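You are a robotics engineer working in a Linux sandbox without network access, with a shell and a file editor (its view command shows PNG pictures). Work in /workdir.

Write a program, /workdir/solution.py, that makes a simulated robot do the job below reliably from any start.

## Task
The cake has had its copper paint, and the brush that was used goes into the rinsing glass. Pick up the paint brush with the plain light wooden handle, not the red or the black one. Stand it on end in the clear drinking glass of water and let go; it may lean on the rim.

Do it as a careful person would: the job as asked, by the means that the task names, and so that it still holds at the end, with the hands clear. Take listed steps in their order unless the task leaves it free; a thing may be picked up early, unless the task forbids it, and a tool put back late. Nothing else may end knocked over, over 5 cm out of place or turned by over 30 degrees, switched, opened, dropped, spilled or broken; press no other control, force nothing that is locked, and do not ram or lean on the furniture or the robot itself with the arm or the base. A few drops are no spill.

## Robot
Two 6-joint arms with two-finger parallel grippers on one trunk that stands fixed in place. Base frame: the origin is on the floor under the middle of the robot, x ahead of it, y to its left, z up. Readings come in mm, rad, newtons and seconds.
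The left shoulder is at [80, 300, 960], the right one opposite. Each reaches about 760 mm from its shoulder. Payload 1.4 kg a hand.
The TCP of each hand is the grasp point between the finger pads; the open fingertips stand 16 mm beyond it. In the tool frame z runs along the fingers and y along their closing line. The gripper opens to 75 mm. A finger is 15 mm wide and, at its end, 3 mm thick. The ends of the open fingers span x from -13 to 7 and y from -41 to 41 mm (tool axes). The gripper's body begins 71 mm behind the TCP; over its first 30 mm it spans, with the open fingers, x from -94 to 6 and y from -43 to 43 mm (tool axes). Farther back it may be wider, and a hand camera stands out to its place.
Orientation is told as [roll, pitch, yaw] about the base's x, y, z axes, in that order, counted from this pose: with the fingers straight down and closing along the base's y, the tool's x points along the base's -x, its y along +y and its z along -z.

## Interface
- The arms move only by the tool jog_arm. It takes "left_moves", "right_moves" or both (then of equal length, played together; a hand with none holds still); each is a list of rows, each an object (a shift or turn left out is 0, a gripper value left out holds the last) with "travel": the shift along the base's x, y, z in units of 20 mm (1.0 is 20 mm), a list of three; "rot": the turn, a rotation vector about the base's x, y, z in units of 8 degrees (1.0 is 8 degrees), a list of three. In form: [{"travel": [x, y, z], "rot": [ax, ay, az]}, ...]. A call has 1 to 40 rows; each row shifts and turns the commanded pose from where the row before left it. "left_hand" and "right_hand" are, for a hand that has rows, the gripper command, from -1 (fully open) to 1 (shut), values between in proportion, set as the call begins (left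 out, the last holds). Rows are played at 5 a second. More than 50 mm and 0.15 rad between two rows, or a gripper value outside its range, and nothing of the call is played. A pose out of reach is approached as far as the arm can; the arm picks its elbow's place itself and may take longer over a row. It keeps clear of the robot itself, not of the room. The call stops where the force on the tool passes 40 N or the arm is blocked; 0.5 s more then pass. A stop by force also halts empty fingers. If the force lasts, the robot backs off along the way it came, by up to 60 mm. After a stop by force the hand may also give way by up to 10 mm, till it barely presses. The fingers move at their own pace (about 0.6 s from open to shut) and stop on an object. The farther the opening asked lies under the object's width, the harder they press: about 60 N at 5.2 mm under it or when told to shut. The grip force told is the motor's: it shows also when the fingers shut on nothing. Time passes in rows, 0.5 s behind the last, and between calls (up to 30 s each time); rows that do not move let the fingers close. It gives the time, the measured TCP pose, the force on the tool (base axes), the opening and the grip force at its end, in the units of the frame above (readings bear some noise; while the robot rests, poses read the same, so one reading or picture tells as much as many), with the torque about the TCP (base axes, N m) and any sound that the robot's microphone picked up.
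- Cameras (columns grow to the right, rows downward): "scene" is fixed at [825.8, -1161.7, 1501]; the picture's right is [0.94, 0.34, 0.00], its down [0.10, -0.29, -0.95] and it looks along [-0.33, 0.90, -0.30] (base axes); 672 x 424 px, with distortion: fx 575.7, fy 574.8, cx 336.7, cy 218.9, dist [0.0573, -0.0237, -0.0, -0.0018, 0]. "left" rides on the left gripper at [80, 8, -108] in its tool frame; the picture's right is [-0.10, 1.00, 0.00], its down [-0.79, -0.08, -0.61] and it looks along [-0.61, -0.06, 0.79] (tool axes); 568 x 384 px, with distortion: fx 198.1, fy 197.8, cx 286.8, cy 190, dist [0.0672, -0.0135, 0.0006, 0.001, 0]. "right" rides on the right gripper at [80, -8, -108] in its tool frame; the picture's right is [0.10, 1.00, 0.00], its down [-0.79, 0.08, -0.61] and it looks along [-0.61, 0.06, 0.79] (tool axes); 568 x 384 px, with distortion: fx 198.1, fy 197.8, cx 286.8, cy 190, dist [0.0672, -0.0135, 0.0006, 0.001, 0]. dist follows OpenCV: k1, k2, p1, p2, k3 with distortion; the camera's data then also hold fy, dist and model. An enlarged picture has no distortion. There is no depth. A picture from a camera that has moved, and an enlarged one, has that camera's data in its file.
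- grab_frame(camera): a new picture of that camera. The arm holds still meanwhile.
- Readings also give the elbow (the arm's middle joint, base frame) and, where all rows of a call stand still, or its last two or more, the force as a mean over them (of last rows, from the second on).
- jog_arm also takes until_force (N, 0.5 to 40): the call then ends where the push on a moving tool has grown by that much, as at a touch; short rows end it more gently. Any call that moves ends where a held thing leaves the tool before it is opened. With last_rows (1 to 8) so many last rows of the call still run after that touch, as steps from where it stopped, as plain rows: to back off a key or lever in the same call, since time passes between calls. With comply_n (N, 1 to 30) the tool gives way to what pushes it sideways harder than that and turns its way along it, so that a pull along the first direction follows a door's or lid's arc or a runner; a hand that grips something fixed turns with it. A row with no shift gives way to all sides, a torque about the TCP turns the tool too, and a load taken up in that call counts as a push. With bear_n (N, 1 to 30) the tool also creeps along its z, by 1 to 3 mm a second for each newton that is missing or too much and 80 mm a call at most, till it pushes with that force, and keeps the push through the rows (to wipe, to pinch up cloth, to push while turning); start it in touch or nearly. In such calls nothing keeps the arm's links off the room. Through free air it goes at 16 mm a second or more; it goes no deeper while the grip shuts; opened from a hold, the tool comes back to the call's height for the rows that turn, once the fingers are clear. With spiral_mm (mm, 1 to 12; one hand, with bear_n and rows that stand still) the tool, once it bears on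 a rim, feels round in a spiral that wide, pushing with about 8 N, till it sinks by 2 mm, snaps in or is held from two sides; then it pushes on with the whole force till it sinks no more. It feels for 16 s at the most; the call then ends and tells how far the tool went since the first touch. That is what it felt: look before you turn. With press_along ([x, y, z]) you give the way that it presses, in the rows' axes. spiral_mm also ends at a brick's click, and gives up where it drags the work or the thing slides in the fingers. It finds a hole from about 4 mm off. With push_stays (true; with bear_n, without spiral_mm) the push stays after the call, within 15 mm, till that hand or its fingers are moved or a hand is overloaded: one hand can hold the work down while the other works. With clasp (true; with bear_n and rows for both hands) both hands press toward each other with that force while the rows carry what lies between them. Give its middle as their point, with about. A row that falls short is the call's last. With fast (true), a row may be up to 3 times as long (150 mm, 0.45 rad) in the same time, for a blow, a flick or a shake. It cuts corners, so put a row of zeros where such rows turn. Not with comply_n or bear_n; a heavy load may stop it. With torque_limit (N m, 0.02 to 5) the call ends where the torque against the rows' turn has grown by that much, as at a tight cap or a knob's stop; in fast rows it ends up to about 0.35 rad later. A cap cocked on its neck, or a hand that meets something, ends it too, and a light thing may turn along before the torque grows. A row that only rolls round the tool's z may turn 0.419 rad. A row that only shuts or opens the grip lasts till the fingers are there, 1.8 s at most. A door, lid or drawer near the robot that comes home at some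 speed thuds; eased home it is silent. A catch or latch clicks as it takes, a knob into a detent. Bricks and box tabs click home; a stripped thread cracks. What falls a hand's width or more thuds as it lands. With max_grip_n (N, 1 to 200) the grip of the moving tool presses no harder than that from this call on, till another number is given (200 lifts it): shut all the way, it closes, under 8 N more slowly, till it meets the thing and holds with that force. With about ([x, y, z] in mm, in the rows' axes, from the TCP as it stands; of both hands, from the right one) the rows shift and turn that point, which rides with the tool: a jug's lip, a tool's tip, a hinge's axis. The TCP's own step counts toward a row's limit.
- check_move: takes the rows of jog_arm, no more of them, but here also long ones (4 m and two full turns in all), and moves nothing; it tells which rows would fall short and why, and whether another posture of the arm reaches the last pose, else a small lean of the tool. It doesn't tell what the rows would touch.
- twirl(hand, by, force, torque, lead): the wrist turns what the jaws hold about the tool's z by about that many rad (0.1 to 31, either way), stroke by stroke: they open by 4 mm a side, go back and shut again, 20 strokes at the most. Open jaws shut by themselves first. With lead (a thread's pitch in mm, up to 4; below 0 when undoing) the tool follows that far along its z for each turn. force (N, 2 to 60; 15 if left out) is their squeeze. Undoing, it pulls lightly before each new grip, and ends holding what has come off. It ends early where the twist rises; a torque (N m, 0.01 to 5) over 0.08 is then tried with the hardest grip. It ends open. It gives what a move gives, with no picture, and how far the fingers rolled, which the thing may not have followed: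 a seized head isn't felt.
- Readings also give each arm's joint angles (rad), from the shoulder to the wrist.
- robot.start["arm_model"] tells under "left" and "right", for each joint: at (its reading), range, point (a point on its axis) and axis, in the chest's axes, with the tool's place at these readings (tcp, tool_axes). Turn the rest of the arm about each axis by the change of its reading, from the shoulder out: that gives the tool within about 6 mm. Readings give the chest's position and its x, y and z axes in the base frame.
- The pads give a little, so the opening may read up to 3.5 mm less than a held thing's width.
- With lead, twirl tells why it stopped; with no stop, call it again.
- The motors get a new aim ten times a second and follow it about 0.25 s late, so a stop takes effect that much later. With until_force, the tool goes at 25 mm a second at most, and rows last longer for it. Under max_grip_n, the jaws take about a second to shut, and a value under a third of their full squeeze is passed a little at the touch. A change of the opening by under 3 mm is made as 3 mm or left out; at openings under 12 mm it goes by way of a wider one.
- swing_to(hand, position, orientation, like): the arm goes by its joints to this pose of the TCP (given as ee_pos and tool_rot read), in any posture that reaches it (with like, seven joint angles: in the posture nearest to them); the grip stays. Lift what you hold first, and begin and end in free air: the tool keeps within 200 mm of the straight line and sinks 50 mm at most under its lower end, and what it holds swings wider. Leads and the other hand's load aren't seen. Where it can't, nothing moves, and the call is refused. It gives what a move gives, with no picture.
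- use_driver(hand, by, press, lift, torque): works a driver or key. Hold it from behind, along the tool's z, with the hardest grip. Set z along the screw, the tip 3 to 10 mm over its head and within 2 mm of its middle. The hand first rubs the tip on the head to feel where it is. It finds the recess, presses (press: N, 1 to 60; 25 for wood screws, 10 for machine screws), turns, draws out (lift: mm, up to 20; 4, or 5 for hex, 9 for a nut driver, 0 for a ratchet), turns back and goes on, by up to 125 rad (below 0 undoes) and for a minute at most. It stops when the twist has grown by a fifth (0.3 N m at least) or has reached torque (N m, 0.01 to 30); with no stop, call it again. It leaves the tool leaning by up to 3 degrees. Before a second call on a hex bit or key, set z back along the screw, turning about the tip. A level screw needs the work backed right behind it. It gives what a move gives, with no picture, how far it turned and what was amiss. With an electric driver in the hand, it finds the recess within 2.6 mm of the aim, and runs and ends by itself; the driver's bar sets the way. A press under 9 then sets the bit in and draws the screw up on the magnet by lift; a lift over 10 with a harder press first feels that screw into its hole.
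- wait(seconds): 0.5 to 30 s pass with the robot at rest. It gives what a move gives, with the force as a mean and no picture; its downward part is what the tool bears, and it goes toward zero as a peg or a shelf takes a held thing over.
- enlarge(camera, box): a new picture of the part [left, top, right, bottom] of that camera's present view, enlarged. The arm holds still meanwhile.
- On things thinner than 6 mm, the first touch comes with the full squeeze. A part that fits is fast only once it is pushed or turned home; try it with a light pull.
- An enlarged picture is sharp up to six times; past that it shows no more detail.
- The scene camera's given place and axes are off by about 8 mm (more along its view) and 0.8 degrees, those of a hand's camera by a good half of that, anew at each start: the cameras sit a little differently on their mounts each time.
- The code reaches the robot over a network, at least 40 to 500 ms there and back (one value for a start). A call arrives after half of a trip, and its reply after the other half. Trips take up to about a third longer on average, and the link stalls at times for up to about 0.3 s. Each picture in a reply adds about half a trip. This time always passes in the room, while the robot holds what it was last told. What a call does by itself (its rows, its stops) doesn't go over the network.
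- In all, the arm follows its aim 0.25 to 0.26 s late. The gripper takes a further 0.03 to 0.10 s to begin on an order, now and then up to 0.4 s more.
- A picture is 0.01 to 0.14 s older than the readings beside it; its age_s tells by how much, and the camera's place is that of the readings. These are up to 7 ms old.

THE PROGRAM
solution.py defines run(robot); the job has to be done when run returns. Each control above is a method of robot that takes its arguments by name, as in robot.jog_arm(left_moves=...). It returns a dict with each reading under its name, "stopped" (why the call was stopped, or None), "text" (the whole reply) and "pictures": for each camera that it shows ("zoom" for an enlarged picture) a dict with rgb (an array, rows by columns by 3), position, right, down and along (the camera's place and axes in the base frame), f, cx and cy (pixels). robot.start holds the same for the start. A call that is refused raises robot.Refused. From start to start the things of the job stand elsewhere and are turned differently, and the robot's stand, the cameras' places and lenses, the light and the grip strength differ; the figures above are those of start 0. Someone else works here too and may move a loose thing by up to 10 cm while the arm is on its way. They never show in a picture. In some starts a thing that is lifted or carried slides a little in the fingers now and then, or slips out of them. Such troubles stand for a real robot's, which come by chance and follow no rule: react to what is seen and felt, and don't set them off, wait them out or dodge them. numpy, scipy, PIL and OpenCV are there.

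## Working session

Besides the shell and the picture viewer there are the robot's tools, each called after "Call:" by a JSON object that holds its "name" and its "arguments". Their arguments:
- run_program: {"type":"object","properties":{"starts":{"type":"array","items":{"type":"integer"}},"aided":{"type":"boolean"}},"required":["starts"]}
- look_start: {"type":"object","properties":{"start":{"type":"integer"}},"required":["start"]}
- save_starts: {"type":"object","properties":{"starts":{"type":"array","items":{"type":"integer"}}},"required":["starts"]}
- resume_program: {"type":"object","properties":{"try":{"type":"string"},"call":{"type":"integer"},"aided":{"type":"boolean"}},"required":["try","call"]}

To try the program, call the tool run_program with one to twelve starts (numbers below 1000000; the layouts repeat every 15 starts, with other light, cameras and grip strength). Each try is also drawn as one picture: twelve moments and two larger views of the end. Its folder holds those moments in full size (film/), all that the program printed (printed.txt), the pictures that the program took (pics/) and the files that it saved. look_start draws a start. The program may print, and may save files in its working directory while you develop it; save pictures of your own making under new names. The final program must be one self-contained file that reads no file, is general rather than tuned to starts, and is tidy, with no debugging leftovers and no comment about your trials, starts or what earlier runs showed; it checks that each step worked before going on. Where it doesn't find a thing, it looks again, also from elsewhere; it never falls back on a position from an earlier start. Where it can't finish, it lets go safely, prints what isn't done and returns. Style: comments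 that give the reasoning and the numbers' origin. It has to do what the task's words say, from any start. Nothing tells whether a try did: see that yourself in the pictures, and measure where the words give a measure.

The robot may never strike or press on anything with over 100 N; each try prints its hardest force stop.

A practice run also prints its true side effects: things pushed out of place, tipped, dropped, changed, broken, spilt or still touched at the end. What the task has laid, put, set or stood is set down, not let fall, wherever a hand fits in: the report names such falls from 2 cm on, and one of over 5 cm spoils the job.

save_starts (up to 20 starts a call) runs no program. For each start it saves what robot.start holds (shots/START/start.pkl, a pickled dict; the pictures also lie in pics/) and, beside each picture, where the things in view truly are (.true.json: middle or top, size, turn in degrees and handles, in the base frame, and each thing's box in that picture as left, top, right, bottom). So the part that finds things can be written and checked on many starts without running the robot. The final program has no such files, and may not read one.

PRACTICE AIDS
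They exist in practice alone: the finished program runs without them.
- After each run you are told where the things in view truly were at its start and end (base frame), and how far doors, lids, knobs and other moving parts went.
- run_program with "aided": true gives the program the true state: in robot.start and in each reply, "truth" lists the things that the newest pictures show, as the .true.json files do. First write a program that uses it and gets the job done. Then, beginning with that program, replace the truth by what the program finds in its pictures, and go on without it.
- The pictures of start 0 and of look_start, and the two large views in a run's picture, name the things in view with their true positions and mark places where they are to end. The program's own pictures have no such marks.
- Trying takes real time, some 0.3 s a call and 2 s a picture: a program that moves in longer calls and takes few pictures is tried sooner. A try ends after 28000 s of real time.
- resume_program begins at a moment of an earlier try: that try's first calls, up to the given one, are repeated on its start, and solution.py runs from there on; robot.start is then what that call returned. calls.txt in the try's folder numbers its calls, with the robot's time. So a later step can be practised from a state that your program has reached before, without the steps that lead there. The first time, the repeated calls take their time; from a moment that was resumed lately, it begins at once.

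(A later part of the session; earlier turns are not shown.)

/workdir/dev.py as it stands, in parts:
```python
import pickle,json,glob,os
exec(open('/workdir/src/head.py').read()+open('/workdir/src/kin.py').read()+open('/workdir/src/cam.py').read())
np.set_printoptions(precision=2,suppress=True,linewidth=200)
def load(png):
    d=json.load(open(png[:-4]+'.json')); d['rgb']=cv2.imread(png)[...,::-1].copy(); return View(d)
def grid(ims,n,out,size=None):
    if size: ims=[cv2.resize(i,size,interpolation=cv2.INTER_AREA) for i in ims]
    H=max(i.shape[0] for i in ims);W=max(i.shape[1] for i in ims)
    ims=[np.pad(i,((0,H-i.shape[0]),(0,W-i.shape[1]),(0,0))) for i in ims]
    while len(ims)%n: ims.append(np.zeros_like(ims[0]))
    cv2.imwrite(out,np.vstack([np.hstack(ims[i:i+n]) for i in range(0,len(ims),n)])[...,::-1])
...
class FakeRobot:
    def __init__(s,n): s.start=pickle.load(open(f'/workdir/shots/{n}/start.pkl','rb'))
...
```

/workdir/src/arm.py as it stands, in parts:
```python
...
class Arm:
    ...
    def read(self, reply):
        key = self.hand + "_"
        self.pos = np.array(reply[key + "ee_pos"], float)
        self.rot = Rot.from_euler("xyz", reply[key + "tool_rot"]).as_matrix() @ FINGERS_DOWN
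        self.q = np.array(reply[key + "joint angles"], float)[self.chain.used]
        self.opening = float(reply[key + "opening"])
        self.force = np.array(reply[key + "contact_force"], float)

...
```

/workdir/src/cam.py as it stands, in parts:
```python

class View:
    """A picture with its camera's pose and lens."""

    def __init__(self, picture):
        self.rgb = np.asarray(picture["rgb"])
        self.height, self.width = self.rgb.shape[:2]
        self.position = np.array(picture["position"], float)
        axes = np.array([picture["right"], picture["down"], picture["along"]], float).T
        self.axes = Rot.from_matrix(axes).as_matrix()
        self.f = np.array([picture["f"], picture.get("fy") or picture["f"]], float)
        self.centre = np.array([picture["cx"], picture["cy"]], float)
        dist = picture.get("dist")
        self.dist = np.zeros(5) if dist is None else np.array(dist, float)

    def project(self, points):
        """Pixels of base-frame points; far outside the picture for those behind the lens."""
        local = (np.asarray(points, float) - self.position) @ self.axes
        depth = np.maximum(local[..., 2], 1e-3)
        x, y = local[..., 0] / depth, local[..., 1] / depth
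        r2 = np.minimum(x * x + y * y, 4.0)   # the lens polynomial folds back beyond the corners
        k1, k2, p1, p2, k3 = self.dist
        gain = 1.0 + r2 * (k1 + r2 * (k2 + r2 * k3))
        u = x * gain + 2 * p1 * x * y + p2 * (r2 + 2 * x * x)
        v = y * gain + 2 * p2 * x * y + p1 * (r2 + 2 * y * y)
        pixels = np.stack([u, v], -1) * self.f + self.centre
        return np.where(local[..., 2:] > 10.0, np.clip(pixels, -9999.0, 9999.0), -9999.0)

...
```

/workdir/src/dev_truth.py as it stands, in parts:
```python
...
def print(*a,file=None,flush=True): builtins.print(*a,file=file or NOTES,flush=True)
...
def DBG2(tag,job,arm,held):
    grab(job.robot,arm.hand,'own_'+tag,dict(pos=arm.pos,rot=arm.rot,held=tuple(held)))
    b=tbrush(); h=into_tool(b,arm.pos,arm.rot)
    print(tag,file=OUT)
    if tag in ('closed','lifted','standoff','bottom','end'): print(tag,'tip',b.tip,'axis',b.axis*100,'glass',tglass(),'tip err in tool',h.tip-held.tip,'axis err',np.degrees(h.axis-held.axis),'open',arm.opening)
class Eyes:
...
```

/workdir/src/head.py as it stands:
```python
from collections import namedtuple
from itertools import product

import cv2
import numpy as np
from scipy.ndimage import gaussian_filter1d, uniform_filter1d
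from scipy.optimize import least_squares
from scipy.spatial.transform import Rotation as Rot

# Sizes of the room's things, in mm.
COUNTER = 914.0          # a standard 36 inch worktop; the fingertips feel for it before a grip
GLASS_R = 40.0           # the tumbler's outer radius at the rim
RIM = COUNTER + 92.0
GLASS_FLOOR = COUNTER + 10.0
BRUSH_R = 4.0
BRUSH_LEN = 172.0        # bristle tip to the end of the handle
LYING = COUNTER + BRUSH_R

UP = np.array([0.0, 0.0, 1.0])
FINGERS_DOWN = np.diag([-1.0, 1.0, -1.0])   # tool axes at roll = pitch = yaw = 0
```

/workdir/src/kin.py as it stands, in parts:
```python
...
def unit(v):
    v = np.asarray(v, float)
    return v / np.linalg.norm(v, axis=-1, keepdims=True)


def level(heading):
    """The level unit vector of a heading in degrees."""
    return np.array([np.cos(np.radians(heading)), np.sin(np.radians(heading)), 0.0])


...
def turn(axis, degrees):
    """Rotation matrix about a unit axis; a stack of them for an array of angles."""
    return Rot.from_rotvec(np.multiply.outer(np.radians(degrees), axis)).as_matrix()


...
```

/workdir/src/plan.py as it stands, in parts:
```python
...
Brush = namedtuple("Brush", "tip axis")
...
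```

Call:
{"name": "run_program", "arguments": {"starts": [0,4,5,7,8,9,11,12,13,14], "aided": true}}

```text
start 0: the program ran to its end; ended at 49 s after 58 calls; force stops 0; side effects: none; picture: runs/007_start0/film.png
truly, at the start (base frame, mm): wooden paint brush middle [406.0, -35.0, 918.0], turned -146.0 degrees; rinsing glass middle [620.0, -50.0, 960.0], turned -90.0 degrees; top tool cabinet drawer middle [552.0, 335.0, 779.0], slid to 0.0 (shut 0.0, open 475.0); wooden paint brush bristles middle [335.0, -83.0, 918.0], turned to 0.3 degrees (shut 0.0, open 55.0); wide black brush middle [674.0, 189.0, 919.0], turned -86.0 degrees; pink icing comb middle [630.0, -400.0, 915.0], turned -90.0 degrees; fine red brush middle [716.0, 198.0, 917.0], turned -93.0 degrees; wide black brush bristles middle [680.0, 99.0, 920.0], turned to 0.4 degrees (shut 0.0, open 55.0)
truly, at the end (base frame, mm): wooden paint brush middle [647.0, -40.0, 1002.0], turned -159.0 degrees; rinsing glass middle [620.0, -50.0, 960.0], turned -90.0 degrees; pink icing comb middle [630.0, -400.0, 915.0], turned -90.0 degrees; wide black brush middle [674.0, 189.0, 919.0], turned -86.0 degrees; top tool cabinet drawer middle [552.0, 335.0, 779.0], slid to 0.0 (shut 0.0, open 475.0); wide black brush bristles middle [680.0, 99.0, 920.0], turned to 0.4 degrees (shut 0.0, open 55.0)
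truly, parts that move: top tool cabinet drawer slides from 0 (shut) to 475 (open) mm: 0 at the start, 0 to 0 on the way, 0 at the end; wooden paint brush bristles turns from 0 (shut) to 55 (open) degrees: 0.3 at the start, 0.1 to 0.4 on the way, 0.1 at the end; wide black brush bristles turns from 0 (shut) to 55 (open) degrees: 0.4 at the start, 0.4 to 0.4 on the way, 0.4 at the end; fine red brush bristles turns from 0 (shut) to 55 (open) degrees: 0.3 at the start, 0.3 to 0.3 on the way, 0.3 at the end; turntable platter turns from 0 (shut) to 360 (open) degrees: 0 at the start, 0 to 0 on the way, 0 at the end

start 4: the program ran to its end; ended at 51 s after 57 calls; force stops 0; side effects: none; picture: runs/007_start4/film.png
truly, at the start (base frame, mm): wooden paint brush middle [439.0, -31.0, 918.0], turned -134.0 degrees; rinsing glass middle [560.0, -190.0, 960.0], turned -90.0 degrees; top tool cabinet drawer middle [552.0, 285.0, 779.0], slid to 0.0 (shut 0.0, open 475.0); pink icing comb middle [630.0, -450.0, 915.0], turned -90.0 degrees; wooden paint brush bristles middle [380.0, -93.0, 918.0], turned to 0.3 degrees (shut 0.0, open 55.0); wide black brush middle [614.0, 49.0, 919.0], turned -86.0 degrees; fine red brush middle [656.0, 58.0, 917.0], turned -93.0 degrees
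truly, at the end (base frame, mm): wooden paint brush middle [589.0, -185.0, 1002.0], turned -173.0 degrees; rinsing glass middle [560.0, -190.0, 960.0], turned -90.0 degrees; small paint bowl middle [678.0, -260.0, 937.0], turned -90.0 degrees; pink icing comb middle [630.0, -450.0, 915.0], turned -90.0 degrees; top tool cabinet drawer middle [552.0, 285.0, 779.0], slid to 0.0 (shut 0.0, open 475.0); wide black brush middle [614.0, 49.0, 919.0], turned -86.0 degrees; wide black brush bristles middle [620.0, -41.0, 920.0], turned to 0.4 degrees (shut 0.0, open 55.0)
truly, parts that move: top tool cabinet drawer slides from 0 (shut) to 475 (open) mm: 0 at the start, 0 to 0 on the way, 0 at the end; wooden paint brush bristles turns from 0 (shut) to 55 (open) degrees: 0.3 at the start, -0.1 to 0.4 on the way, 0.1 at the end; wide black brush bristles turns from 0 (shut) to 55 (open) degrees: 0.4 at the start, 0.4 to 0.4 on the way, 0.4 at the end; fine red brush bristles turns from 0 (shut) to 55 (open) degrees: 0.3 at the start, 0.3 to 0.3 on the way, 0.3 at the end; second tool cabinet drawer slides from 0 (shut) to 475 (open) mm: 0 at the start, 0 to 0 on the way, 0 at the end; turntable platter turns from 0 (shut) to 360 (open) degrees: 0 at the start, 0 to 0 on the way, 0 at the end

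start 5: the program ran to its end; ended at 72 s after 58 calls; force stops 0; side effects: none; picture: runs/007_start5/film.png
truly, at the start (base frame, mm): wooden paint brush middle [395.0, -45.0, 918.0], turned -152.0 degrees; rinsing glass middle [560.0, -89.0, 960.0], turned -90.0 degrees; top tool cabinet drawer middle [552.0, 335.0, 779.0], slid to 0.0 (shut 0.0, open 475.0); wide black brush middle [614.0, 150.0, 919.0], turned -86.0 degrees; fine red brush middle [656.0, 159.0, 917.0], turned -93.0 degrees; wooden paint brush bristles middle [319.0, -86.0, 918.0], turned to 0.3 degrees (shut 0.0, open 55.0); wide black brush bristles middle [620.0, 60.0, 920.0], turned to 0.4 degrees (shut 0.0, open 55.0); pink icing comb middle [630.0, -400.0, 915.0], turned -90.0 degrees
truly, at the end (base frame, mm): wooden paint brush middle [587.0, -80.0, 1002.0], turned -160.0 degrees; rinsing glass middle [560.0, -89.0, 960.0], turned -90.0 degrees; pink icing comb middle [630.0, -400.0, 915.0], turned -90.0 degrees; wide black brush middle [614.0, 150.0, 919.0], turned -86.0 degrees; small paint bowl middle [678.0, -160.0, 937.0], turned -90.0 degrees; fine red brush middle [656.0, 159.0, 917.0], turned -93.0 degrees; wide black brush bristles middle [620.0, 60.0, 920.0], turned to 0.4 degrees (shut 0.0, open 55.0); top tool cabinet drawer middle [552.0, 335.0, 779.0], slid to 0.0 (shut 0.0, open 475.0)
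truly, parts that move: top tool cabinet drawer slides from 0 (shut) to 475 (open) mm: 0 at the start, 0 to 0 on the way, 0 at the end; wooden paint brush bristles turns from 0 (shut) to 55 (open) degrees: 0.3 at the start, -0.6 to 0.4 on the way, 0.2 at the end; wide black brush bristles turns from 0 (shut) to 55 (open) degrees: 0.4 at the start, 0.4 to 0.4 on the way, 0.4 at the end; fine red brush bristles turns from 0 (shut) to 55 (open) degrees: 0.3 at the start, 0.3 to 0.3 on the way, 0.3 at the end; turntable platter turns from 0 (shut) to 360 (open) degrees: 0 at the start, 0 to 0 on the way, 0 at the end

start 7: the program ran to its end; ended at 76 s after 73 calls; force stops 0; side effects: none; picture: runs/007_start7/film.png
truly, at the start (base frame, mm): wooden paint brush middle [431.0, 20.0, 918.0], turned -32.0 degrees; rinsing glass middle [610.0, 81.0, 960.0], turned -90.0 degrees; top tool cabinet drawer middle [602.0, 335.0, 779.0], slid to 0.0 (shut 0.0, open 475.0); wooden paint brush bristles middle [503.0, -26.0, 918.0], turned to 0.3 degrees (shut 0.0, open 55.0); pink icing comb middle [680.0, -400.0, 915.0], turned -90.0 degrees; second tool cabinet drawer middle [602.0, 335.0, 635.0], slid to 0.0 (shut 0.0, open 475.0); left base cupboard door middle [404.0, -192.0, 510.0], turned to 0.0 degrees (shut 0.0, open 108.0)
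truly, at the end (base frame, mm): wooden paint brush middle [612.0, 49.0, 1007.0], turned 113.0 degrees; rinsing glass middle [610.0, 81.0, 960.0], turned -90.0 degrees; wide black brush middle [664.0, 320.0, 919.0], turned -86.0 degrees; wide black brush bristles middle [670.0, 230.0, 920.0], turned to 0.4 degrees (shut 0.0, open 55.0); pink icing comb middle [680.0, -400.0, 915.0], turned -90.0 degrees; fine red brush middle [706.0, 329.0, 917.0], turned -93.0 degrees
truly, parts that move: top tool cabinet drawer slides from 0 (shut) to 475 (open) mm: 0 at the start, 0 to 0 on the way, 0 at the end; wooden paint brush bristles turns from 0 (shut) to 55 (open) degrees: 0.3 at the start, -0.1 to 0.4 on the way, -0.1 at the end; second tool cabinet drawer slides from 0 (shut) to 475 (open) mm: 0 at the start, 0 to 0 on the way, 0 at the end; left base cupboard door turns from 0 (shut) to 108 (open) degrees: 0 at the start, 0 to 0 on the way, 0 at the end; wide black brush bristles turns from 0 (shut) to 55 (open) degrees: 0.4 at the start, 0.4 to 0.4 on the way, 0.4 at the end; fine red brush bristles turns from 0 (shut) to 55 (open) degrees: 0.3 at the start, 0.3 to 0.3 on the way, 0.3 at the end; turntable platter turns from 0 (shut) to 360 (open) degrees: 0 at the start, 0 to 0 on the way, 0 at the end

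start 8: the program ran to its end; ended at 92 s after 71 calls; force stops 0; side effects: none; picture: runs/007_start8/film.png
truly, at the start (base frame, mm): wooden paint brush middle [427.0, 147.0, 918.0], turned -104.0 degrees; rinsing glass middle [560.0, 33.0, 960.0], turned -90.0 degrees; wooden paint brush bristles middle [407.0, 63.0, 918.0], turned to 0.3 degrees (shut 0.0, open 55.0); wide black brush middle [614.0, 272.0, 919.0], turned -86.0 degrees; wide black brush bristles middle [620.0, 182.0, 920.0], turned to 0.4 degrees (shut 0.0, open 55.0); top tool cabinet drawer middle [552.0, 385.0, 779.0], slid to 0.0 (shut 0.0, open 475.0); fine red brush middle [656.0, 281.0, 917.0], turned -93.0 degrees; pink icing comb middle [630.0, -350.0, 915.0], turned -90.0 degrees
truly, at the end (base frame, mm): wooden paint brush middle [573.0, 7.0, 1002.0], turned 119.0 degrees; rinsing glass middle [560.0, 33.0, 960.0], turned -90.0 degrees; wide black brush middle [614.0, 272.0, 919.0], turned -86.0 degrees; wide black brush bristles middle [620.0, 182.0, 920.0], turned to 0.4 degrees (shut 0.0, open 55.0); pink icing comb middle [630.0, -350.0, 915.0], turned -90.0 degrees; fine red brush middle [656.0, 281.0, 917.0], turned -93.0 degrees; top tool cabinet drawer middle [552.0, 385.0, 779.0], slid to 0.0 (shut 0.0, open 475.0)
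truly, parts that move: wooden paint brush bristles turns from 0 (shut) to 55 (open) degrees: 0.3 at the start, 0.1 to 0.5 on the way, 0.1 at the end; wide black brush bristles turns from 0 (shut) to 55 (open) degrees: 0.4 at the start, 0.4 to 0.4 on the way, 0.4 at the end; top tool cabinet drawer slides from 0 (shut) to 475 (open) mm: 0 at the start, 0 to 0 on the way, 0 at the end; second tool cabinet drawer slides from 0 (shut) to 475 (open) mm: 0 at the start, 0 to 0 on the way, 0 at the end; fine red brush bristles turns from 0 (shut) to 55 (open) degrees: 0.3 at the start, 0.3 to 0.3 on the way, 0.3 at the end; turntable platter turns from 0 (shut) to 360 (open) degrees: 0 at the start, 0 to 0 on the way, 0 at the end

start 9: the program ran to its end; ended at 83 s after 84 calls; force stops 0; side effects: none; picture: runs/007_start9/film.png
truly, at the start (base frame, mm): wooden paint brush middle [416.0, -93.0, 918.0], turned -168.0 degrees; rinsing glass middle [560.0, -8.0, 960.0], turned -90.0 degrees; wide black brush middle [614.0, 231.0, 919.0], turned -86.0 degrees; top tool cabinet drawer middle [552.0, 285.0, 779.0], slid to 0.0 (shut 0.0, open 475.0); wide black brush bristles middle [620.0, 141.0, 920.0], turned to 0.4 degrees (shut 0.0, open 55.0); fine red brush middle [656.0, 240.0, 917.0], turned -93.0 degrees; wooden paint brush bristles middle [332.0, -111.0, 918.0], turned to 0.3 degrees (shut 0.0, open 55.0); pink icing comb middle [630.0, -450.0, 915.0], turned -90.0 degrees
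truly, at the end (base frame, mm): wooden paint brush middle [589.0, -14.0, 1002.0], turned 170.0 degrees; rinsing glass middle [560.0, -8.0, 960.0], turned -90.0 degrees; wide black brush middle [614.0, 231.0, 919.0], turned -86.0 degrees; wide black brush bristles middle [620.0, 141.0, 920.0], turned to 0.4 degrees (shut 0.0, open 55.0); fine red brush middle [656.0, 240.0, 917.0], turned -93.0 degrees; pink icing comb middle [630.0, -450.0, 915.0], turned -90.0 degrees; fine red brush bristles middle [652.0, 158.0, 917.0], turned to 0.3 degrees (shut 0.0, open 55.0); top tool cabinet drawer middle [552.0, 285.0, 779.0], slid to 0.0 (shut 0.0, open 475.0); small paint bowl middle [678.0, -78.0, 937.0], turned -90.0 degrees
truly, parts that move: top tool cabinet drawer slides from 0 (shut) to 475 (open) mm: 0 at the start, 0 to 0 on the way, 0 at the end; wide black brush bristles turns from 0 (shut) to 55 (open) degrees: 0.4 at the start, 0.4 to 0.4 on the way, 0.4 at the end; wooden paint brush bristles turns from 0 (shut) to 55 (open) degrees: 0.3 at the start, -0.2 to 0.5 on the way, -0 at the end; fine red brush bristles turns from 0 (shut) to 55 (open) degrees: 0.3 at the start, 0.3 to 0.3 on the way, 0.3 at the end; turntable platter turns from 0 (shut) to 360 (open) degrees: 0 at the start, 0 to 0 on the way, 0 at the end

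start 11: the program ran to its end; ended at 99 s after 92 calls; force stops 0; side effects: none; picture: runs/007_start11/film.png
truly, at the start (base frame, mm): wooden paint brush middle [488.0, 211.0, 918.0], turned -24.0 degrees; rinsing glass middle [560.0, 30.0, 960.0], turned -90.0 degrees; wooden paint brush bristles middle [566.0, 177.0, 918.0], turned to 0.3 degrees (shut 0.0, open 55.0); wide black brush middle [614.0, 269.0, 919.0], turned -86.0 degrees; wide black brush bristles middle [620.0, 179.0, 920.0], turned to 0.4 degrees (shut 0.0, open 55.0); top tool cabinet drawer middle [552.0, 385.0, 779.0], slid to 0.0 (shut 0.0, open 475.0); fine red brush middle [656.0, 278.0, 917.0], turned -93.0 degrees; fine red brush bristles middle [652.0, 196.0, 917.0], turned to 0.3 degrees (shut 0.0, open 55.0); pink icing comb middle [630.0, -350.0, 915.0], turned -90.0 degrees
truly, at the end (base frame, mm): wooden paint brush middle [548.0, 57.0, 1002.0], turned -73.0 degrees; rinsing glass middle [560.0, 30.0, 960.0], turned -90.0 degrees; wide black brush middle [614.0, 269.0, 919.0], turned -86.0 degrees; wide black brush bristles middle [620.0, 179.0, 920.0], turned to 0.4 degrees (shut 0.0, open 55.0); pink icing comb middle [630.0, -350.0, 915.0], turned -90.0 degrees; fine red brush middle [656.0, 278.0, 917.0], turned -93.0 degrees; fine red brush bristles middle [652.0, 196.0, 917.0], turned to 0.3 degrees (shut 0.0, open 55.0); top tool cabinet drawer middle [552.0, 385.0, 779.0], slid to 0.0 (shut 0.0, open 475.0)
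truly, parts that move: wooden paint brush bristles turns from 0 (shut) to 55 (open) degrees: 0.3 at the start, 0 to 0.4 on the way, 0 at the end; wide black brush bristles turns from 0 (shut) to 55 (open) degrees: 0.4 at the start, 0.4 to 0.4 on the way, 0.4 at the end; top tool cabinet drawer slides from 0 (shut) to 475 (open) mm: 0 at the start, 0 to 0 on the way, 0 at the end; fine red brush bristles turns from 0 (shut) to 55 (open) degrees: 0.3 at the start, 0.3 to 0.3 on the way, 0.3 at the end; second tool cabinet drawer slides from 0 (shut) to 475 (open) mm: 0 at the start, 0 to 0 on the way, 0 at the end; turntable platter turns from 0 (shut) to 360 (open) degrees: 0 at the start, 0 to 0 on the way, 0 at the end

start 12: the program ran to its end; ended at 51 s after 57 calls; force stops 0; side effects: none; picture: runs/007_start12/film.png
truly, at the start (base frame, mm): wooden paint brush middle [372.0, -237.0, 918.0], turned 82.0 degrees; rinsing glass middle [560.0, -193.0, 960.0], turned -90.0 degrees; top tool cabinet drawer middle [552.0, 335.0, 779.0], slid to 0.0 (shut 0.0, open 475.0); wooden paint brush bristles middle [385.0, -152.0, 918.0], turned to 0.3 degrees (shut 0.0, open 55.0); pink icing comb middle [630.0, -400.0, 915.0], turned -90.0 degrees; wide black brush middle [614.0, 46.0, 919.0], turned -86.0 degrees; fine red brush middle [656.0, 55.0, 917.0], turned -93.0 degrees
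truly, at the end (base frame, mm): wooden paint brush middle [588.0, -187.0, 1002.0], turned -169.0 degrees; rinsing glass middle [560.0, -193.0, 960.0], turned -90.0 degrees; pink icing comb middle [630.0, -400.0, 915.0], turned -90.0 degrees; small paint bowl middle [678.0, -263.0, 937.0], turned -90.0 degrees; top tool cabinet drawer middle [552.0, 335.0, 779.0], slid to 0.0 (shut 0.0, open 475.0); wide black brush bristles middle [620.0, -44.0, 920.0], turned to 0.4 degrees (shut 0.0, open 55.0); wide black brush middle [614.0, 46.0, 919.0], turned -86.0 degrees
truly, parts that move: top tool cabinet drawer slides from 0 (shut) to 475 (open) mm: 0 at the start, 0 to 0 on the way, 0 at the end; wooden paint brush bristles turns from 0 (shut) to 55 (open) degrees: 0.3 at the start, -2.3 to 0.4 on the way, -0 at the end; wide black brush bristles turns from 0 (shut) to 55 (open) degrees: 0.4 at the start, 0.4 to 0.4 on the way, 0.4 at the end; fine red brush bristles turns from 0 (shut) to 55 (open) degrees: 0.3 at the start, 0.3 to 0.3 on the way, 0.3 at the end; left base cupboard door turns from 0 (shut) to 108 (open) degrees: 0 at the start, 0 to 0 on the way, 0 at the end; turntable platter turns from 0 (shut) to 360 (open) degrees: 0 at the start, 0 to 0 on the way, 0 at the end

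start 13: the program ran to its end; ended at 48 s after 56 calls; force stops 0; side effects: none; picture: runs/007_start13/film.png
truly, at the start (base frame, mm): wooden paint brush middle [398.0, 88.0, 918.0], turned 129.0 degrees; rinsing glass middle [560.0, 61.0, 960.0], turned -90.0 degrees; wooden paint brush bristles middle [344.0, 154.0, 918.0], turned to 0.3 degrees (shut 0.0, open 55.0); wide black brush middle [614.0, 300.0, 919.0], turned -86.0 degrees; wide black brush bristles middle [620.0, 210.0, 920.0], turned to 0.4 degrees (shut 0.0, open 55.0); top tool cabinet drawer middle [552.0, 285.0, 779.0], slid to 0.0 (shut 0.0, open 475.0); fine red brush middle [656.0, 309.0, 917.0], turned -93.0 degrees; pink icing comb middle [630.0, -450.0, 915.0], turned -90.0 degrees
truly, at the end (base frame, mm): wooden paint brush middle [587.0, 51.0, 1002.0], turned 158.0 degrees; rinsing glass middle [560.0, 61.0, 960.0], turned -90.0 degrees; wide black brush middle [614.0, 300.0, 919.0], turned -86.0 degrees; wide black brush bristles middle [620.0, 210.0, 920.0], turned to 0.4 degrees (shut 0.0, open 55.0); fine red brush bristles middle [652.0, 227.0, 917.0], turned to 0.3 degrees (shut 0.0, open 55.0); fine red brush middle [656.0, 309.0, 917.0], turned -93.0 degrees; pink icing comb middle [630.0, -450.0, 915.0], turned -90.0 degrees; top tool cabinet drawer middle [552.0, 285.0, 779.0], slid to 0.0 (shut 0.0, open 475.0)
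truly, parts that move: wooden paint brush bristles turns from 0 (shut) to 55 (open) degrees: 0.3 at the start, 0.1 to 0.4 on the way, 0.1 at the end; wide black brush bristles turns from 0 (shut) to 55 (open) degrees: 0.4 at the start, 0.4 to 0.4 on the way, 0.4 at the end; top tool cabinet drawer slides from 0 (shut) to 475 (open) mm: 0 at the start, 0 to 0 on the way, 0 at the end; fine red brush bristles turns from 0 (shut) to 55 (open) degrees: 0.3 at the start, 0.3 to 0.3 on the way, 0.3 at the end; second tool cabinet drawer slides from 0 (shut) to 475 (open) mm: 0 at the start, 0 to 0 on the way, 0 at the end; turntable platter turns from 0 (shut) to 360 (open) degrees: 0 at the start, 0 to 0 on the way, 0 at the end

start 14: the program crashed; ended at 41 s after 34 calls; force stops 0; side effects: brush is still touched; picture: runs/007_start14/film.png
truly, at the start (base frame, mm): wooden paint brush middle [463.0, -21.0, 918.0], turned 102.0 degrees; rinsing glass middle [709.0, -50.0, 960.0], turned -90.0 degrees; wooden paint brush bristles middle [445.0, 63.0, 918.0], turned to 0.3 degrees (shut 0.0, open 55.0); top tool cabinet drawer middle [552.0, 335.0, 779.0], slid to 0.0 (shut 0.0, open 475.0); pink icing comb middle [630.0, -400.0, 915.0], turned -90.0 degrees
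truly, at the end (base frame, mm): wooden paint brush middle [594.0, -131.0, 1166.0], turned 58.0 degrees; rinsing glass middle [709.0, -50.0, 960.0], turned -90.0 degrees; wooden paint brush bristles middle [614.0, -99.0, 1089.0], turned to -0.1 degrees (shut 0.0, open 55.0); small paint bowl middle [827.0, -120.0, 937.0], turned -90.0 degrees; pink icing comb middle [630.0, -400.0, 915.0], turned -90.0 degrees; wide black brush bristles middle [769.0, 99.0, 920.0], turned to 0.4 degrees (shut 0.0, open 55.0); green cake middle [984.0, -297.0, 1122.0], turned -90.0 degrees
truly, parts that move: wooden paint brush bristles turns from 0 (shut) to 55 (open) degrees: 0.3 at the start, -0.1 to 0.4 on the way, -0.1 at the end; top tool cabinet drawer slides from 0 (shut) to 475 (open) mm: 0 at the start, 0 to 0 on the way, 0 at the end; wide black brush bristles turns from 0 (shut) to 55 (open) degrees: 0.4 at the start, 0.4 to 0.4 on the way, 0.4 at the end; fine red brush bristles turns from 0 (shut) to 55 (open) degrees: 0.3 at the start, 0.3 to 0.3 on the way, 0.3 at the end
Traceback (most recent call last):
  File "solution.py", line 634, in run
    try: Job(robot).run()
         ~~~~~~~~~~~~~~^^
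  File "solution.py", line 573, in run
    self.stand(grasp.arm, self.pick(grasp, brush))
    ~~~~~~~~~~^^^^^^^^^^^^^^^^^^^^^^^^^^^^^^^^^^^^
  File "solution.py", line 549, in stand
    arm.go(aim(ENTRY) + arm.aim_pos - arm.pos, rot)
           ~~~^^^^^^^
  File "solution.py", line 538, in aim
    return tip_in_glass(self.glass, rot @ held.axis, z) - rot @ held.tip
                                    ~~~~^~~~~~~~~~~
ValueError: matmul: Input operand 0 does not have enough dimensions (has 0, gufunc core with signature (n?,k),(k,m?)->(n?,m?) requires 1)
```

```bash
cd /workdir; for d in runs/007_*; do echo "== $d"; grep -v "^lifted" $d/notes.txt | sed 's/tip err in tool/te/;s/axis err/ae/' | awk '/^(end|bottom)/{sub(/ te .*/,"")} /^(closed|standoff)/{sub(/tip .* te/,"te")} {print}' | cut -c1-130; done
```

```text
== runs/007_start0
grasp right 0.365897808377318 True 138 [-96.6   0.   25.9] 1.206976120327255e-19
closed te [ 2.3 -7.5  0.1] ae [0.4 3.  1.1] open 5.6
standoff te [ 4.6 -4.3 -1.4] ae [0.4 3.3 1.1] open 5.6
bottom tip [606.6 -54.1 926.8] axis [38.6 15.6 90.9] glass [620. -50. 960.]
end tip [592.  -61.1 924.9] axis [56.7 21.8 79.4] glass [620. -50. 960.]
== runs/007_start11
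grasp left 4.241237509983395 False 105 [ 98.5   0.  -17.4] -5.041930737484156e-18
closed te [-0.3  3.3  2.1] ae [-0.2 -2.9 -0.6] open 6.2
grasp left 0.9130710980145251 True 138 [-96.6  -0.  -25.9] -1.0040396132286039e-17
closed te [ -0.7 -10.1  -1.3] ae [0.  2.8 0.3] open 5.5
standoff te [ -4.8 -11.3   0.8] ae [ 1.   2.1 -3.1] open 5.5
bottom tip [552.8  19.  926.4] axis [19.8 32.9 92.3] glass [560.  30. 960.]
end tip [565.2   0.7 924.9] axis [-17.8  58.1  79.4] glass [560.  30. 960.]
== runs/007_start12
grasp right 0.02916165048059561 True 138 [-100.   -0.    0.] 0.0
closed te [ 0.8 -2.1  1.8] ae [ 0.   0.4 -0. ] open 5.7
standoff te [10.8 -3.7 14.6] ae [ 0.1  0.8 -3.1] open 5.7
bottom tip [ 544.9 -197.   927.1] axis [41.3  9.3 90.6] glass [ 560. -193.  960.]
end tip [ 529.5 -197.4  925.3] axis [60.3 10.7 79.1] glass [ 560. -193.  960.]
== runs/007_start13
grasp left 0.6096160707077758 True 138 [-98.5   0.   17.4] 0.08715574274765818
closed te [ 2.  -9.3 -1.4] ae [0.3 1.5 1.4] open 5.5
standoff te [ -4.9  -9.1 -10.2] ae [0.2 0.8 1.1] open 5.5
bottom tip [548.3  64.5 928.4] axis [ 39.8 -15.9  90.3] glass [560.  61. 960.]
end tip [531.4  73.  925.7] axis [ 57.4 -22.7  78.7] glass [560.  61. 960.]
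== runs/007_start14
grasp right 1.3653976076392285 True 138 [-96.6  -0.  -25.9] 0.08715574274765818
closed te [ 1.8 -5.7 -2.7] ae [ 0.1  1.5 -0.1] open 5.8
standoff te [-24.9  12.2  -5.9] ae [ 1.4  0.2 -4.4] open 5.8
== runs/007_start4
grasp right 0.6495580528134137 True 138 [-94.   -0.   34.2] -1.3451599975920187e-17
closed te [4.5 4.9 3.2] ae [ 0.6 -2.8  1.3] open 5.8
standoff te [3.6 6.3 1.5] ae [ 0.6 -1.6  1.4] open 5.8
bottom tip [ 549.5 -189.2  925.7] axis [38.7  5.3 92.1] glass [ 560. -190.  960.]
end tip [ 528.1 -192.8  926.9] axis [62.8  8.  77.4] glass [ 560. -190.  960.]
== runs/007_start5
grasp right 0.3959163113615467 True 138 [-96.6  -0.   25.9] 2.336437410012895e-17
closed te [ 2.7  1.2 -1.6] ae [ 0.7 -1.4  2.3] open 5.5
standoff te [13.5  1.9 33.4] ae [ -1.8  -0.7 -11.2] open 5.5
bottom tip [548.  -93.5 929.1] axis [37.1 15.  91.6] glass [560. -89. 960.]
end tip [ 531.6 -100.2  924.9] axis [57.1 20.8 79.4] glass [560. -89. 960.]
== runs/007_start7
grasp right 1.3528530849010196 True 138 [-99.6  -0.   -8.7] -0.1736481776669304
the brush isn't under the hand
grasp right 1.5142246277112128 True 138 [-98.5   0.  -17.4] 7.456581410003374e-18
closed te [-5.   2.2  5.7] ae [ 0.2  0.9 -1.2] open 6.0
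standoff te [3.3 2.7 4.6] ae [ 0.1  1.8 -0.3] open 6.0
bottom tip [598.3  89.4 928.6] axis [ 26.5 -34.4  90.1] glass [610.  81. 960.]
end tip [590.  100.8 928. ] axis [ 22.7 -53.4  81.4] glass [610.  81. 960.]
== runs/007_start8
grasp left 0.30650192440167795 True 138 [-99.6  -0.    8.7] -0.0871557427476582
the brush isn't under the hand
grasp left 0.3980633175322574 True 138 [-99.6  -0.    8.7] -0.0871557427476582
closed te [-0.7 -6.7  3.6] ae [ 0.   2.9 -0.7] open 5.6
standoff te [ 9.2 -4.4  3.4] ae [ 0.1  2.7 -0. ] open 5.9
bottom tip [552.6  44.8 926.4] axis [ 13.8 -35.9  92.3] glass [560.  33. 960.]
end tip [544.4  58.5 924.9] axis [ 29.4 -53.1  79.4] glass [560.  33. 960.]
== runs/007_start9
grasp right 0.7017991067832766 True 138 [-94.   -0.   34.2] -1.5075762471931308e-17
closed te [  3.4 -11.4  -1. ] ae [0.6 4.3 1.2] open 5.6
stopped in row 5 (right hand): the held thing left the tool; the commanded pose is now the measured one
grasp right 0.365553611703725 True 138 [-96.6  -0.   25.9] 1.2413382939204147e-17
closed te [  1.9 -14.1   2.5] ae [0.3 5.6 0.2] open 5.6
standoff te [  8.1 -13.9  29.1] ae [-1.4  5.7 -9.8] open 5.4
bottom tip [545.4  -8.9 926.9] axis [42.9 -9.4 89.8] glass [560.  -8. 960.]
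end tip [529.2  -2.3 926.6] axis [ 61.7 -12.1  77.8] glass [560.  -8. 960.]
```

```bash
cd /workdir; cat >> dev.py <<'E'
def brush_of(truth):
    T={t['name']:t for t in truth}
    b=T.get('wooden paint brush')
    if b is None: return None
    c=np.array(b['centre']); br=T.get('wooden paint brush bristles')
    if br: u=unit(np.array(br['pivot'])-c)
    else:
        h=b['foot_top_z'][1]-b['foot_top_z'][0]; e=np.radians(np.arange(0,88,.2)); e=e[np.argmin(np.abs(150*np.sin(e)+6.5*np.cos(e)-h))] if h>11 else 0
        u=level(b['yaw'])*np.cos(e)-UP*np.sin(e)
    return Brush(c+97*u,-u)
def glass_of(truth):
    return next((np.array(t['centre']) for t in truth if t['name']=='rinsing glass'),None)
def logs(pat='00[567]_*'):
    for d in sorted(glob.glob('/workdir/runs/'+pat)):
        if os.path.exists(d+'/log.pkl'): yield os.path.basename(d),pickle.load(open(d+'/log.pkl','rb'))
E
cat > t5.py <<'E'
from dev import *
ims=[]
for n,L in logs():
    seen=set()
    for e in L:
        if e[0]=='survey_g_z' and e[1] not in seen:
            seen.add(e[1]); im=e[2]['rgb']; h,w=im.shape[:2]; ims.append(im[:,(w-h)//2:(w+h)//2])
grid(ims,9,'pics/a.png',(190,190))
E
python3 t5.py
```

```text
(no output)
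```

View /workdir/pics/a.png

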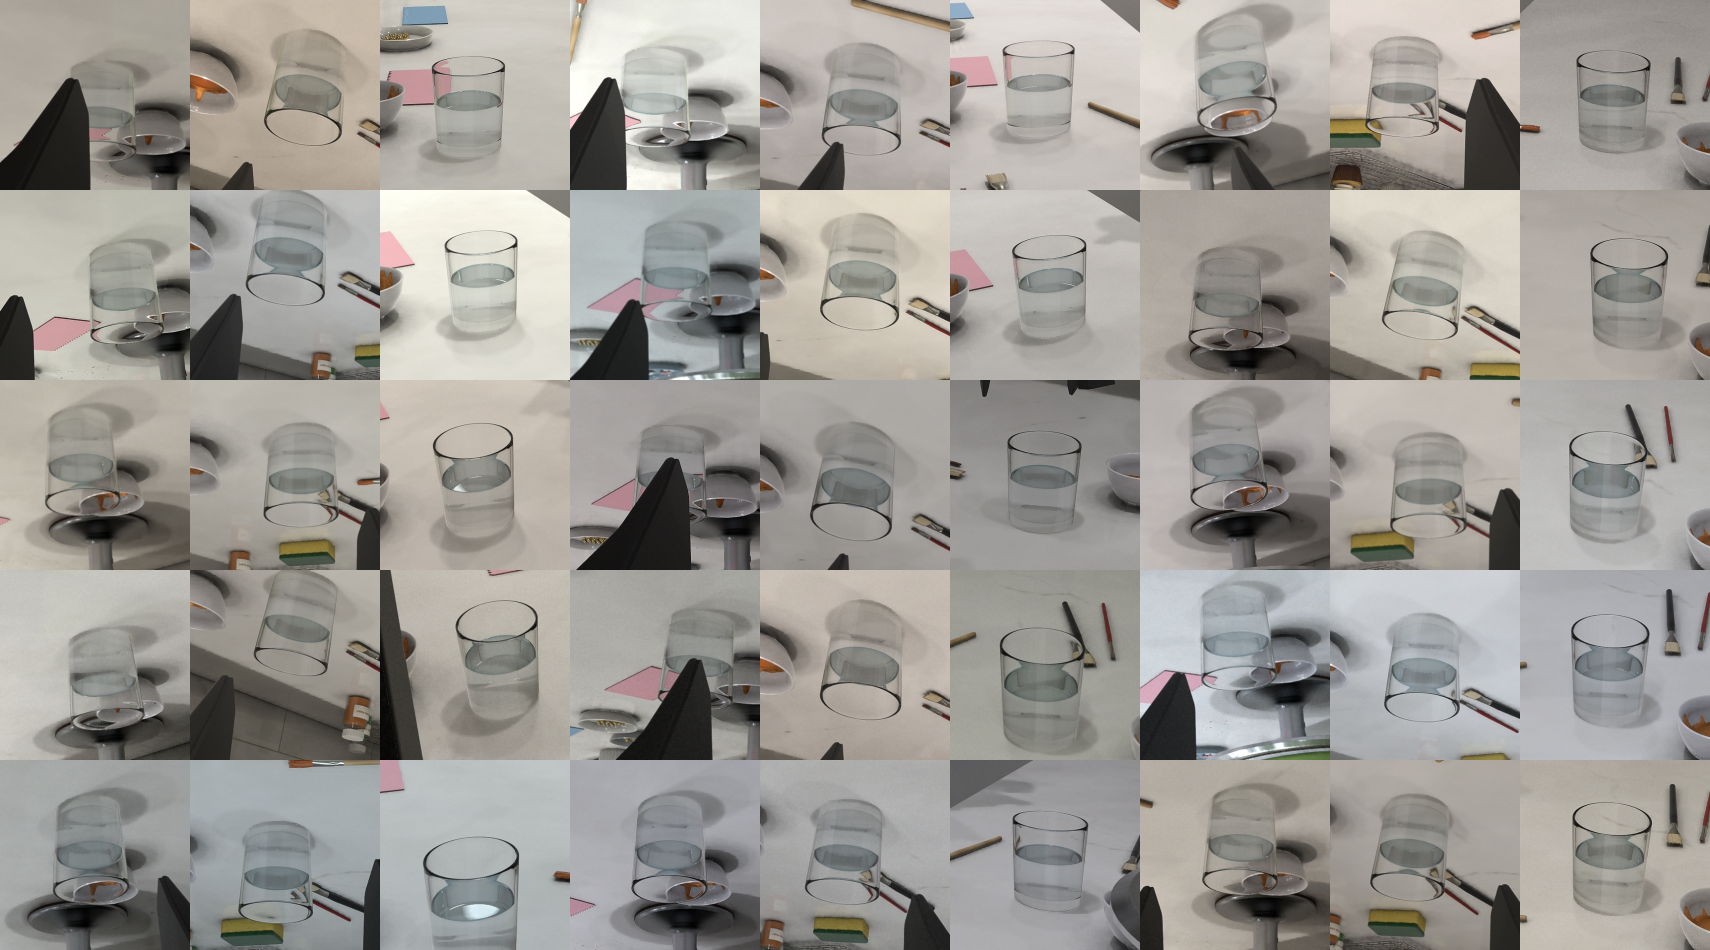

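```bash
cd /workdir; cat > t5.py <<'E'
from dev import *
ims=[];k=0
def g3(a,lo,hi): return np.repeat((np.clip((a-lo)/(hi-lo),0,1)*255).astype(np.uint8)[...,None],3,2)
for n,L in logs():
    if n not in ('006_start3','007_start4','007_start5','007_start14','006_start10','007_start12'): continue
    e=[e for e in L if e[0]=='standoff_z'][0 if n!='007_start12' else 1]
    im=e[2]['rgb']; l=np.log(cv2.GaussianBlur(im.astype(np.float32),(0,0),1.2)+8)
    teal=(l[...,1]+l[...,2])/2-l[...,0]; teal-=np.median(teal)
    gb=l[...,1]-l[...,2]; gb-=np.median(gb)
    ims+= [im,g3(teal,-.15,.15),g3(gb,-.2,.6)]
    print(n,e[1],e[2]['f'])
grid(ims,3,'pics/a.png',(420,280))
E
python3 t5.py
```

```text
006_start10 right 672.4
006_start3 left 613.4
007_start12 scene 1632.1
007_start14 left 547.8
007_start4 left 639.0
007_start5 left 560.3
```

View /workdir/pics/a.png

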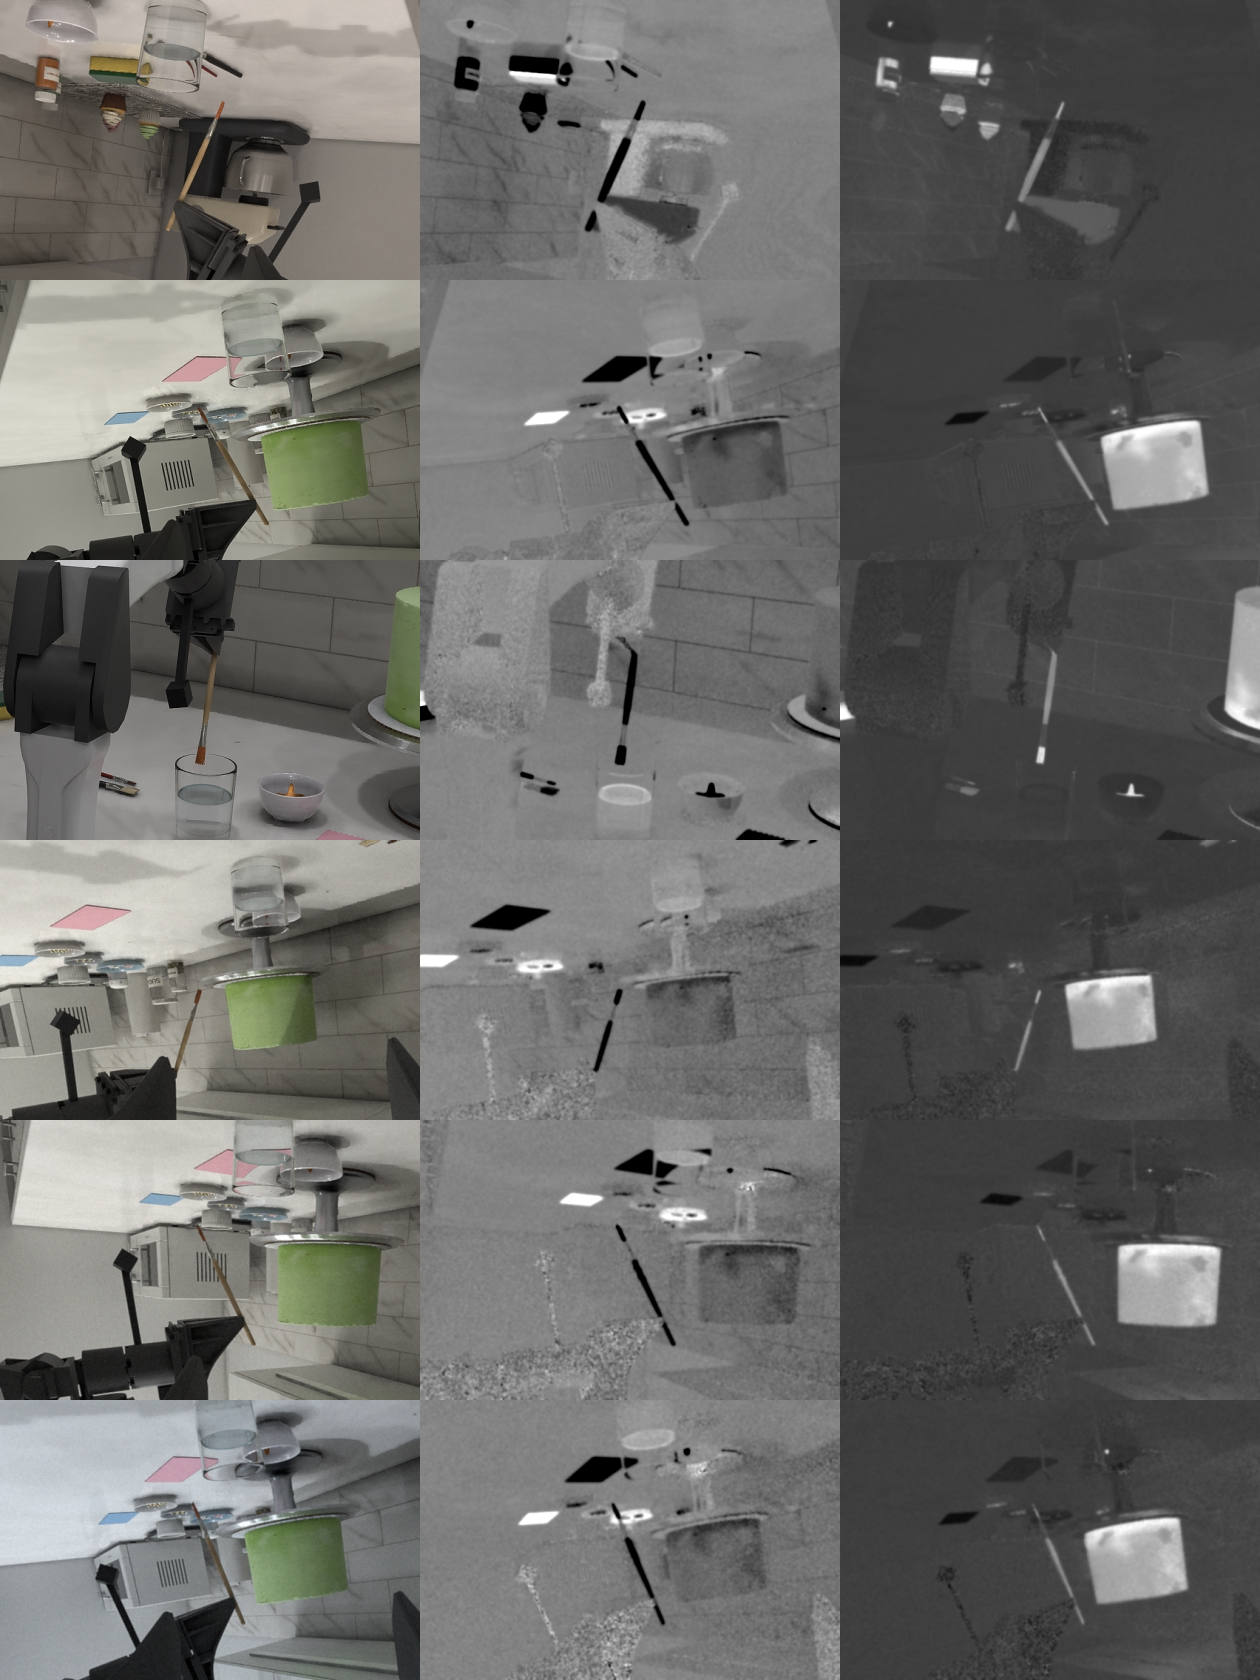

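```bash
cd /workdir; python3 - <<'E'
s=open('src/cam.py').read()
s=s.replace('''

class View:''','''

# ---------------------------------------------------------------- pictures

class View:''',1)
s=s.replace('''    def __init__(self, picture):
        self.rgb''','''    def __init__(self, picture, camera):
        self.camera = camera
        self.rgb''')
s=s.replace('''np.array(dist, float)

''','''np.array(dist, float)

        # Ratios of the colour channels don't change with the light. The room is mostly
        # white and grey, so the brighter half of the picture gives the camera's cast.
        logs = np.log(cv2.GaussianBlur(self.rgb.astype(np.float32), (0, 0), 0.7) + 10.0)
        self.light = logs.mean(2)
        bright = self.light >= np.median(self.light)
        self.red, self.yellow = (ratio - np.median(ratio[bright]) for ratio in
                                 (logs[..., 0] - logs[..., 1], logs[..., 1] - logs[..., 2]))

''',1)
s=s.replace('''    def project(self, points):
        """Pixels of base-frame points; far outside the picture for those behind the lens."""
        local = (np.asarray(points, float) - self.position) @ self.axes
''','''    def project(self, points, fix=None):
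        """Pixels of base-frame points, far outside the picture for those behind the lens.

        fix corrects the camera's pose: a shift in mm and a rotation vector in degrees.
        """
        position, axes = self.position, self.axes
        if fix is not None:
            position, axes = position + fix[:3], turn(fix[3:], 1.0) @ axes
        local = (np.asarray(points, float) - position) @ axes
''')
s+='''
    def scale(self, point):
        """Pixels a millimetre at a point."""
        return self.f[0] / max((point - self.position) @ self.axes[:, 2], 20.0)

    def shows(self, pixels, border=0.0):
        return np.all((pixels >= border) & (pixels <= np.array([self.width, self.height]) - 1 - border), -1)


def sample(image, pixels):
    """The image's values at a two-dimensional array of pixels."""
    return cv2.remap(image, pixels.astype(np.float32), None, cv2.INTER_LINEAR,
                     borderMode=cv2.BORDER_REPLICATE)
'''
open('src/cam.py','w').write(s)
s=open('src/kin.py').read()
s=s.replace("np.multiply.outer(np.radians(degrees), axis)","np.multiply.outer(np.radians(degrees), np.asarray(axis, float))")
open('src/kin.py','w').write(s)
s=open('dev.py').read()
s=s.replace("return View(d)","return View(d,'scene')")
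open('dev.py','w').write(s)
E
cat > t6.py <<'E'
# measure the glass: fit the rim in clean scene zooms, then look for the water ellipse
from dev import *
from scipy.optimize import minimize
def ring(g,r,z,n=48):
    a=np.arange(n)*2*np.pi/n; return np.c_[g[0]+r*np.cos(a),g[1]+r*np.sin(a),np.full(n,z)]
def normals(p):
    t=np.roll(p,-1,0)-np.roll(p,1,0); n=unit(np.c_[t[:,1],-t[:,0]]); return n*np.sign(((p-p.mean(0))*n).sum())
for n,L in logs():
    e=[e for e in L if e[0]=='survey_g_z' and e[1]=='scene'][0]; v=View(e[2],'scene'); g=glass_of(e[3])
    I=cv2.GaussianBlur(v.light,(0,0),1.0)
    def rs(x,I=I):
        p=v.project(ring(g,x[2],RIM),np.r_[0,0,x[3],0,0,0])+x[:2]; nn=normals(p); s=sample(I,p[:,None]+nn[:,None]*np.array([-5,0,5])[None,:,None])
        return -np.clip(np.minimum(s[:,0],s[:,2])-s[:,1],-.05,.4).mean()
    I2=cv2.GaussianBlur(v.light,(0,0),2)
    b=min(((rs(np.array([dx,dy,38.5,0]),I2),dx,dy) for dx in range(-75,76,3) for dy in range(-75,76,3)))
    x=minimize(rs,[b[1],b[2],38.5,0],method='Nelder-Mead',options=dict(initial_simplex=np.array([b[1],b[2],38.5,0])+np.vstack([np.zeros(4),np.diag([2,2,1,10])]))).x
    def ws(r,z):
        p=v.project(ring(g,r*x[2]/38.5,z),np.r_[0,0,x[3],0,0,0])+x[:2]; nn=normals(p); s=sample(I,p[:,None]+nn[:,None]*np.array([-2,2])[None,:,None])
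        return np.clip(s[:,1]-s[:,0],-.1,.15).mean()
    w=max((ws(r,z),r,z) for r in np.arange(30,40,.5) for z in np.arange(955,985,.5))
    print(n,x,round(rs(x),2),np.array(w),'elev',np.degrees(np.arcsin(unit(v.position-g)[2])).round())
E
python3 t6.py
```

```text
005_start2 [-16.32  19.03  40.22   0.3 ] -0.29 [  0.14  34.5  966.5 ] elev 18.0
006_start1 [-17.64 -18.08  39.24  -0.2 ] -0.24 [  0.15  34.5  967.  ] elev 16.0
006_start10 [-3.84  8.89 39.94  0.03] -0.28 [  0.15  34.5  967.  ] elev 19.0
006_start3 [ 10.45 -11.42  38.63  -0.59] -0.29 [  0.15  35.   968.  ] elev 21.0
006_start6 [ 7.53 -1.93 38.77 -0.54] -0.31 [  0.15  35.   967.5 ] elev 22.0
007_start0 [27.73 11.88 39.77 -0.21] -0.31 [  0.13  34.5  966.5 ] elev 26.0
007_start11 [-5.47  1.56 39.14 -0.29] -0.31 [  0.1  35.  966. ] elev 29.0
007_start12 [-3.68 11.66 38.9  -0.51] -0.32 [  0.14  35.   967.  ] elev 21.0
007_start13 [-19.17  21.27  39.52  -1.12] -0.27 [  0.12  35.   967.  ] elev 27.0
007_start14 [ 49.34 -21.69  38.89  -0.13] -0.33 [  0.13  35.   967.  ] elev 32.0
007_start4 [-7.88 23.83 39.18 -0.43] -0.27 [  0.12  35.   966.5 ] elev 28.0
007_start5 [-14.12   2.89  39.29   0.2 ] -0.3 [  0.12  35.   966.  ] elev 28.0
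007_start7 [-11.9   56.99  39.22  -0.61] -0.3 [  0.1  35.  966.5] elev 29.0
007_start8 [11.52  5.97 39.53  0.01] -0.28 [  0.15  34.5  966.5 ] elev 18.0
007_start9 [-9.85 -0.13 39.72 -0.66] -0.33 [  0.12  35.   966.  ] elev 27.0
```

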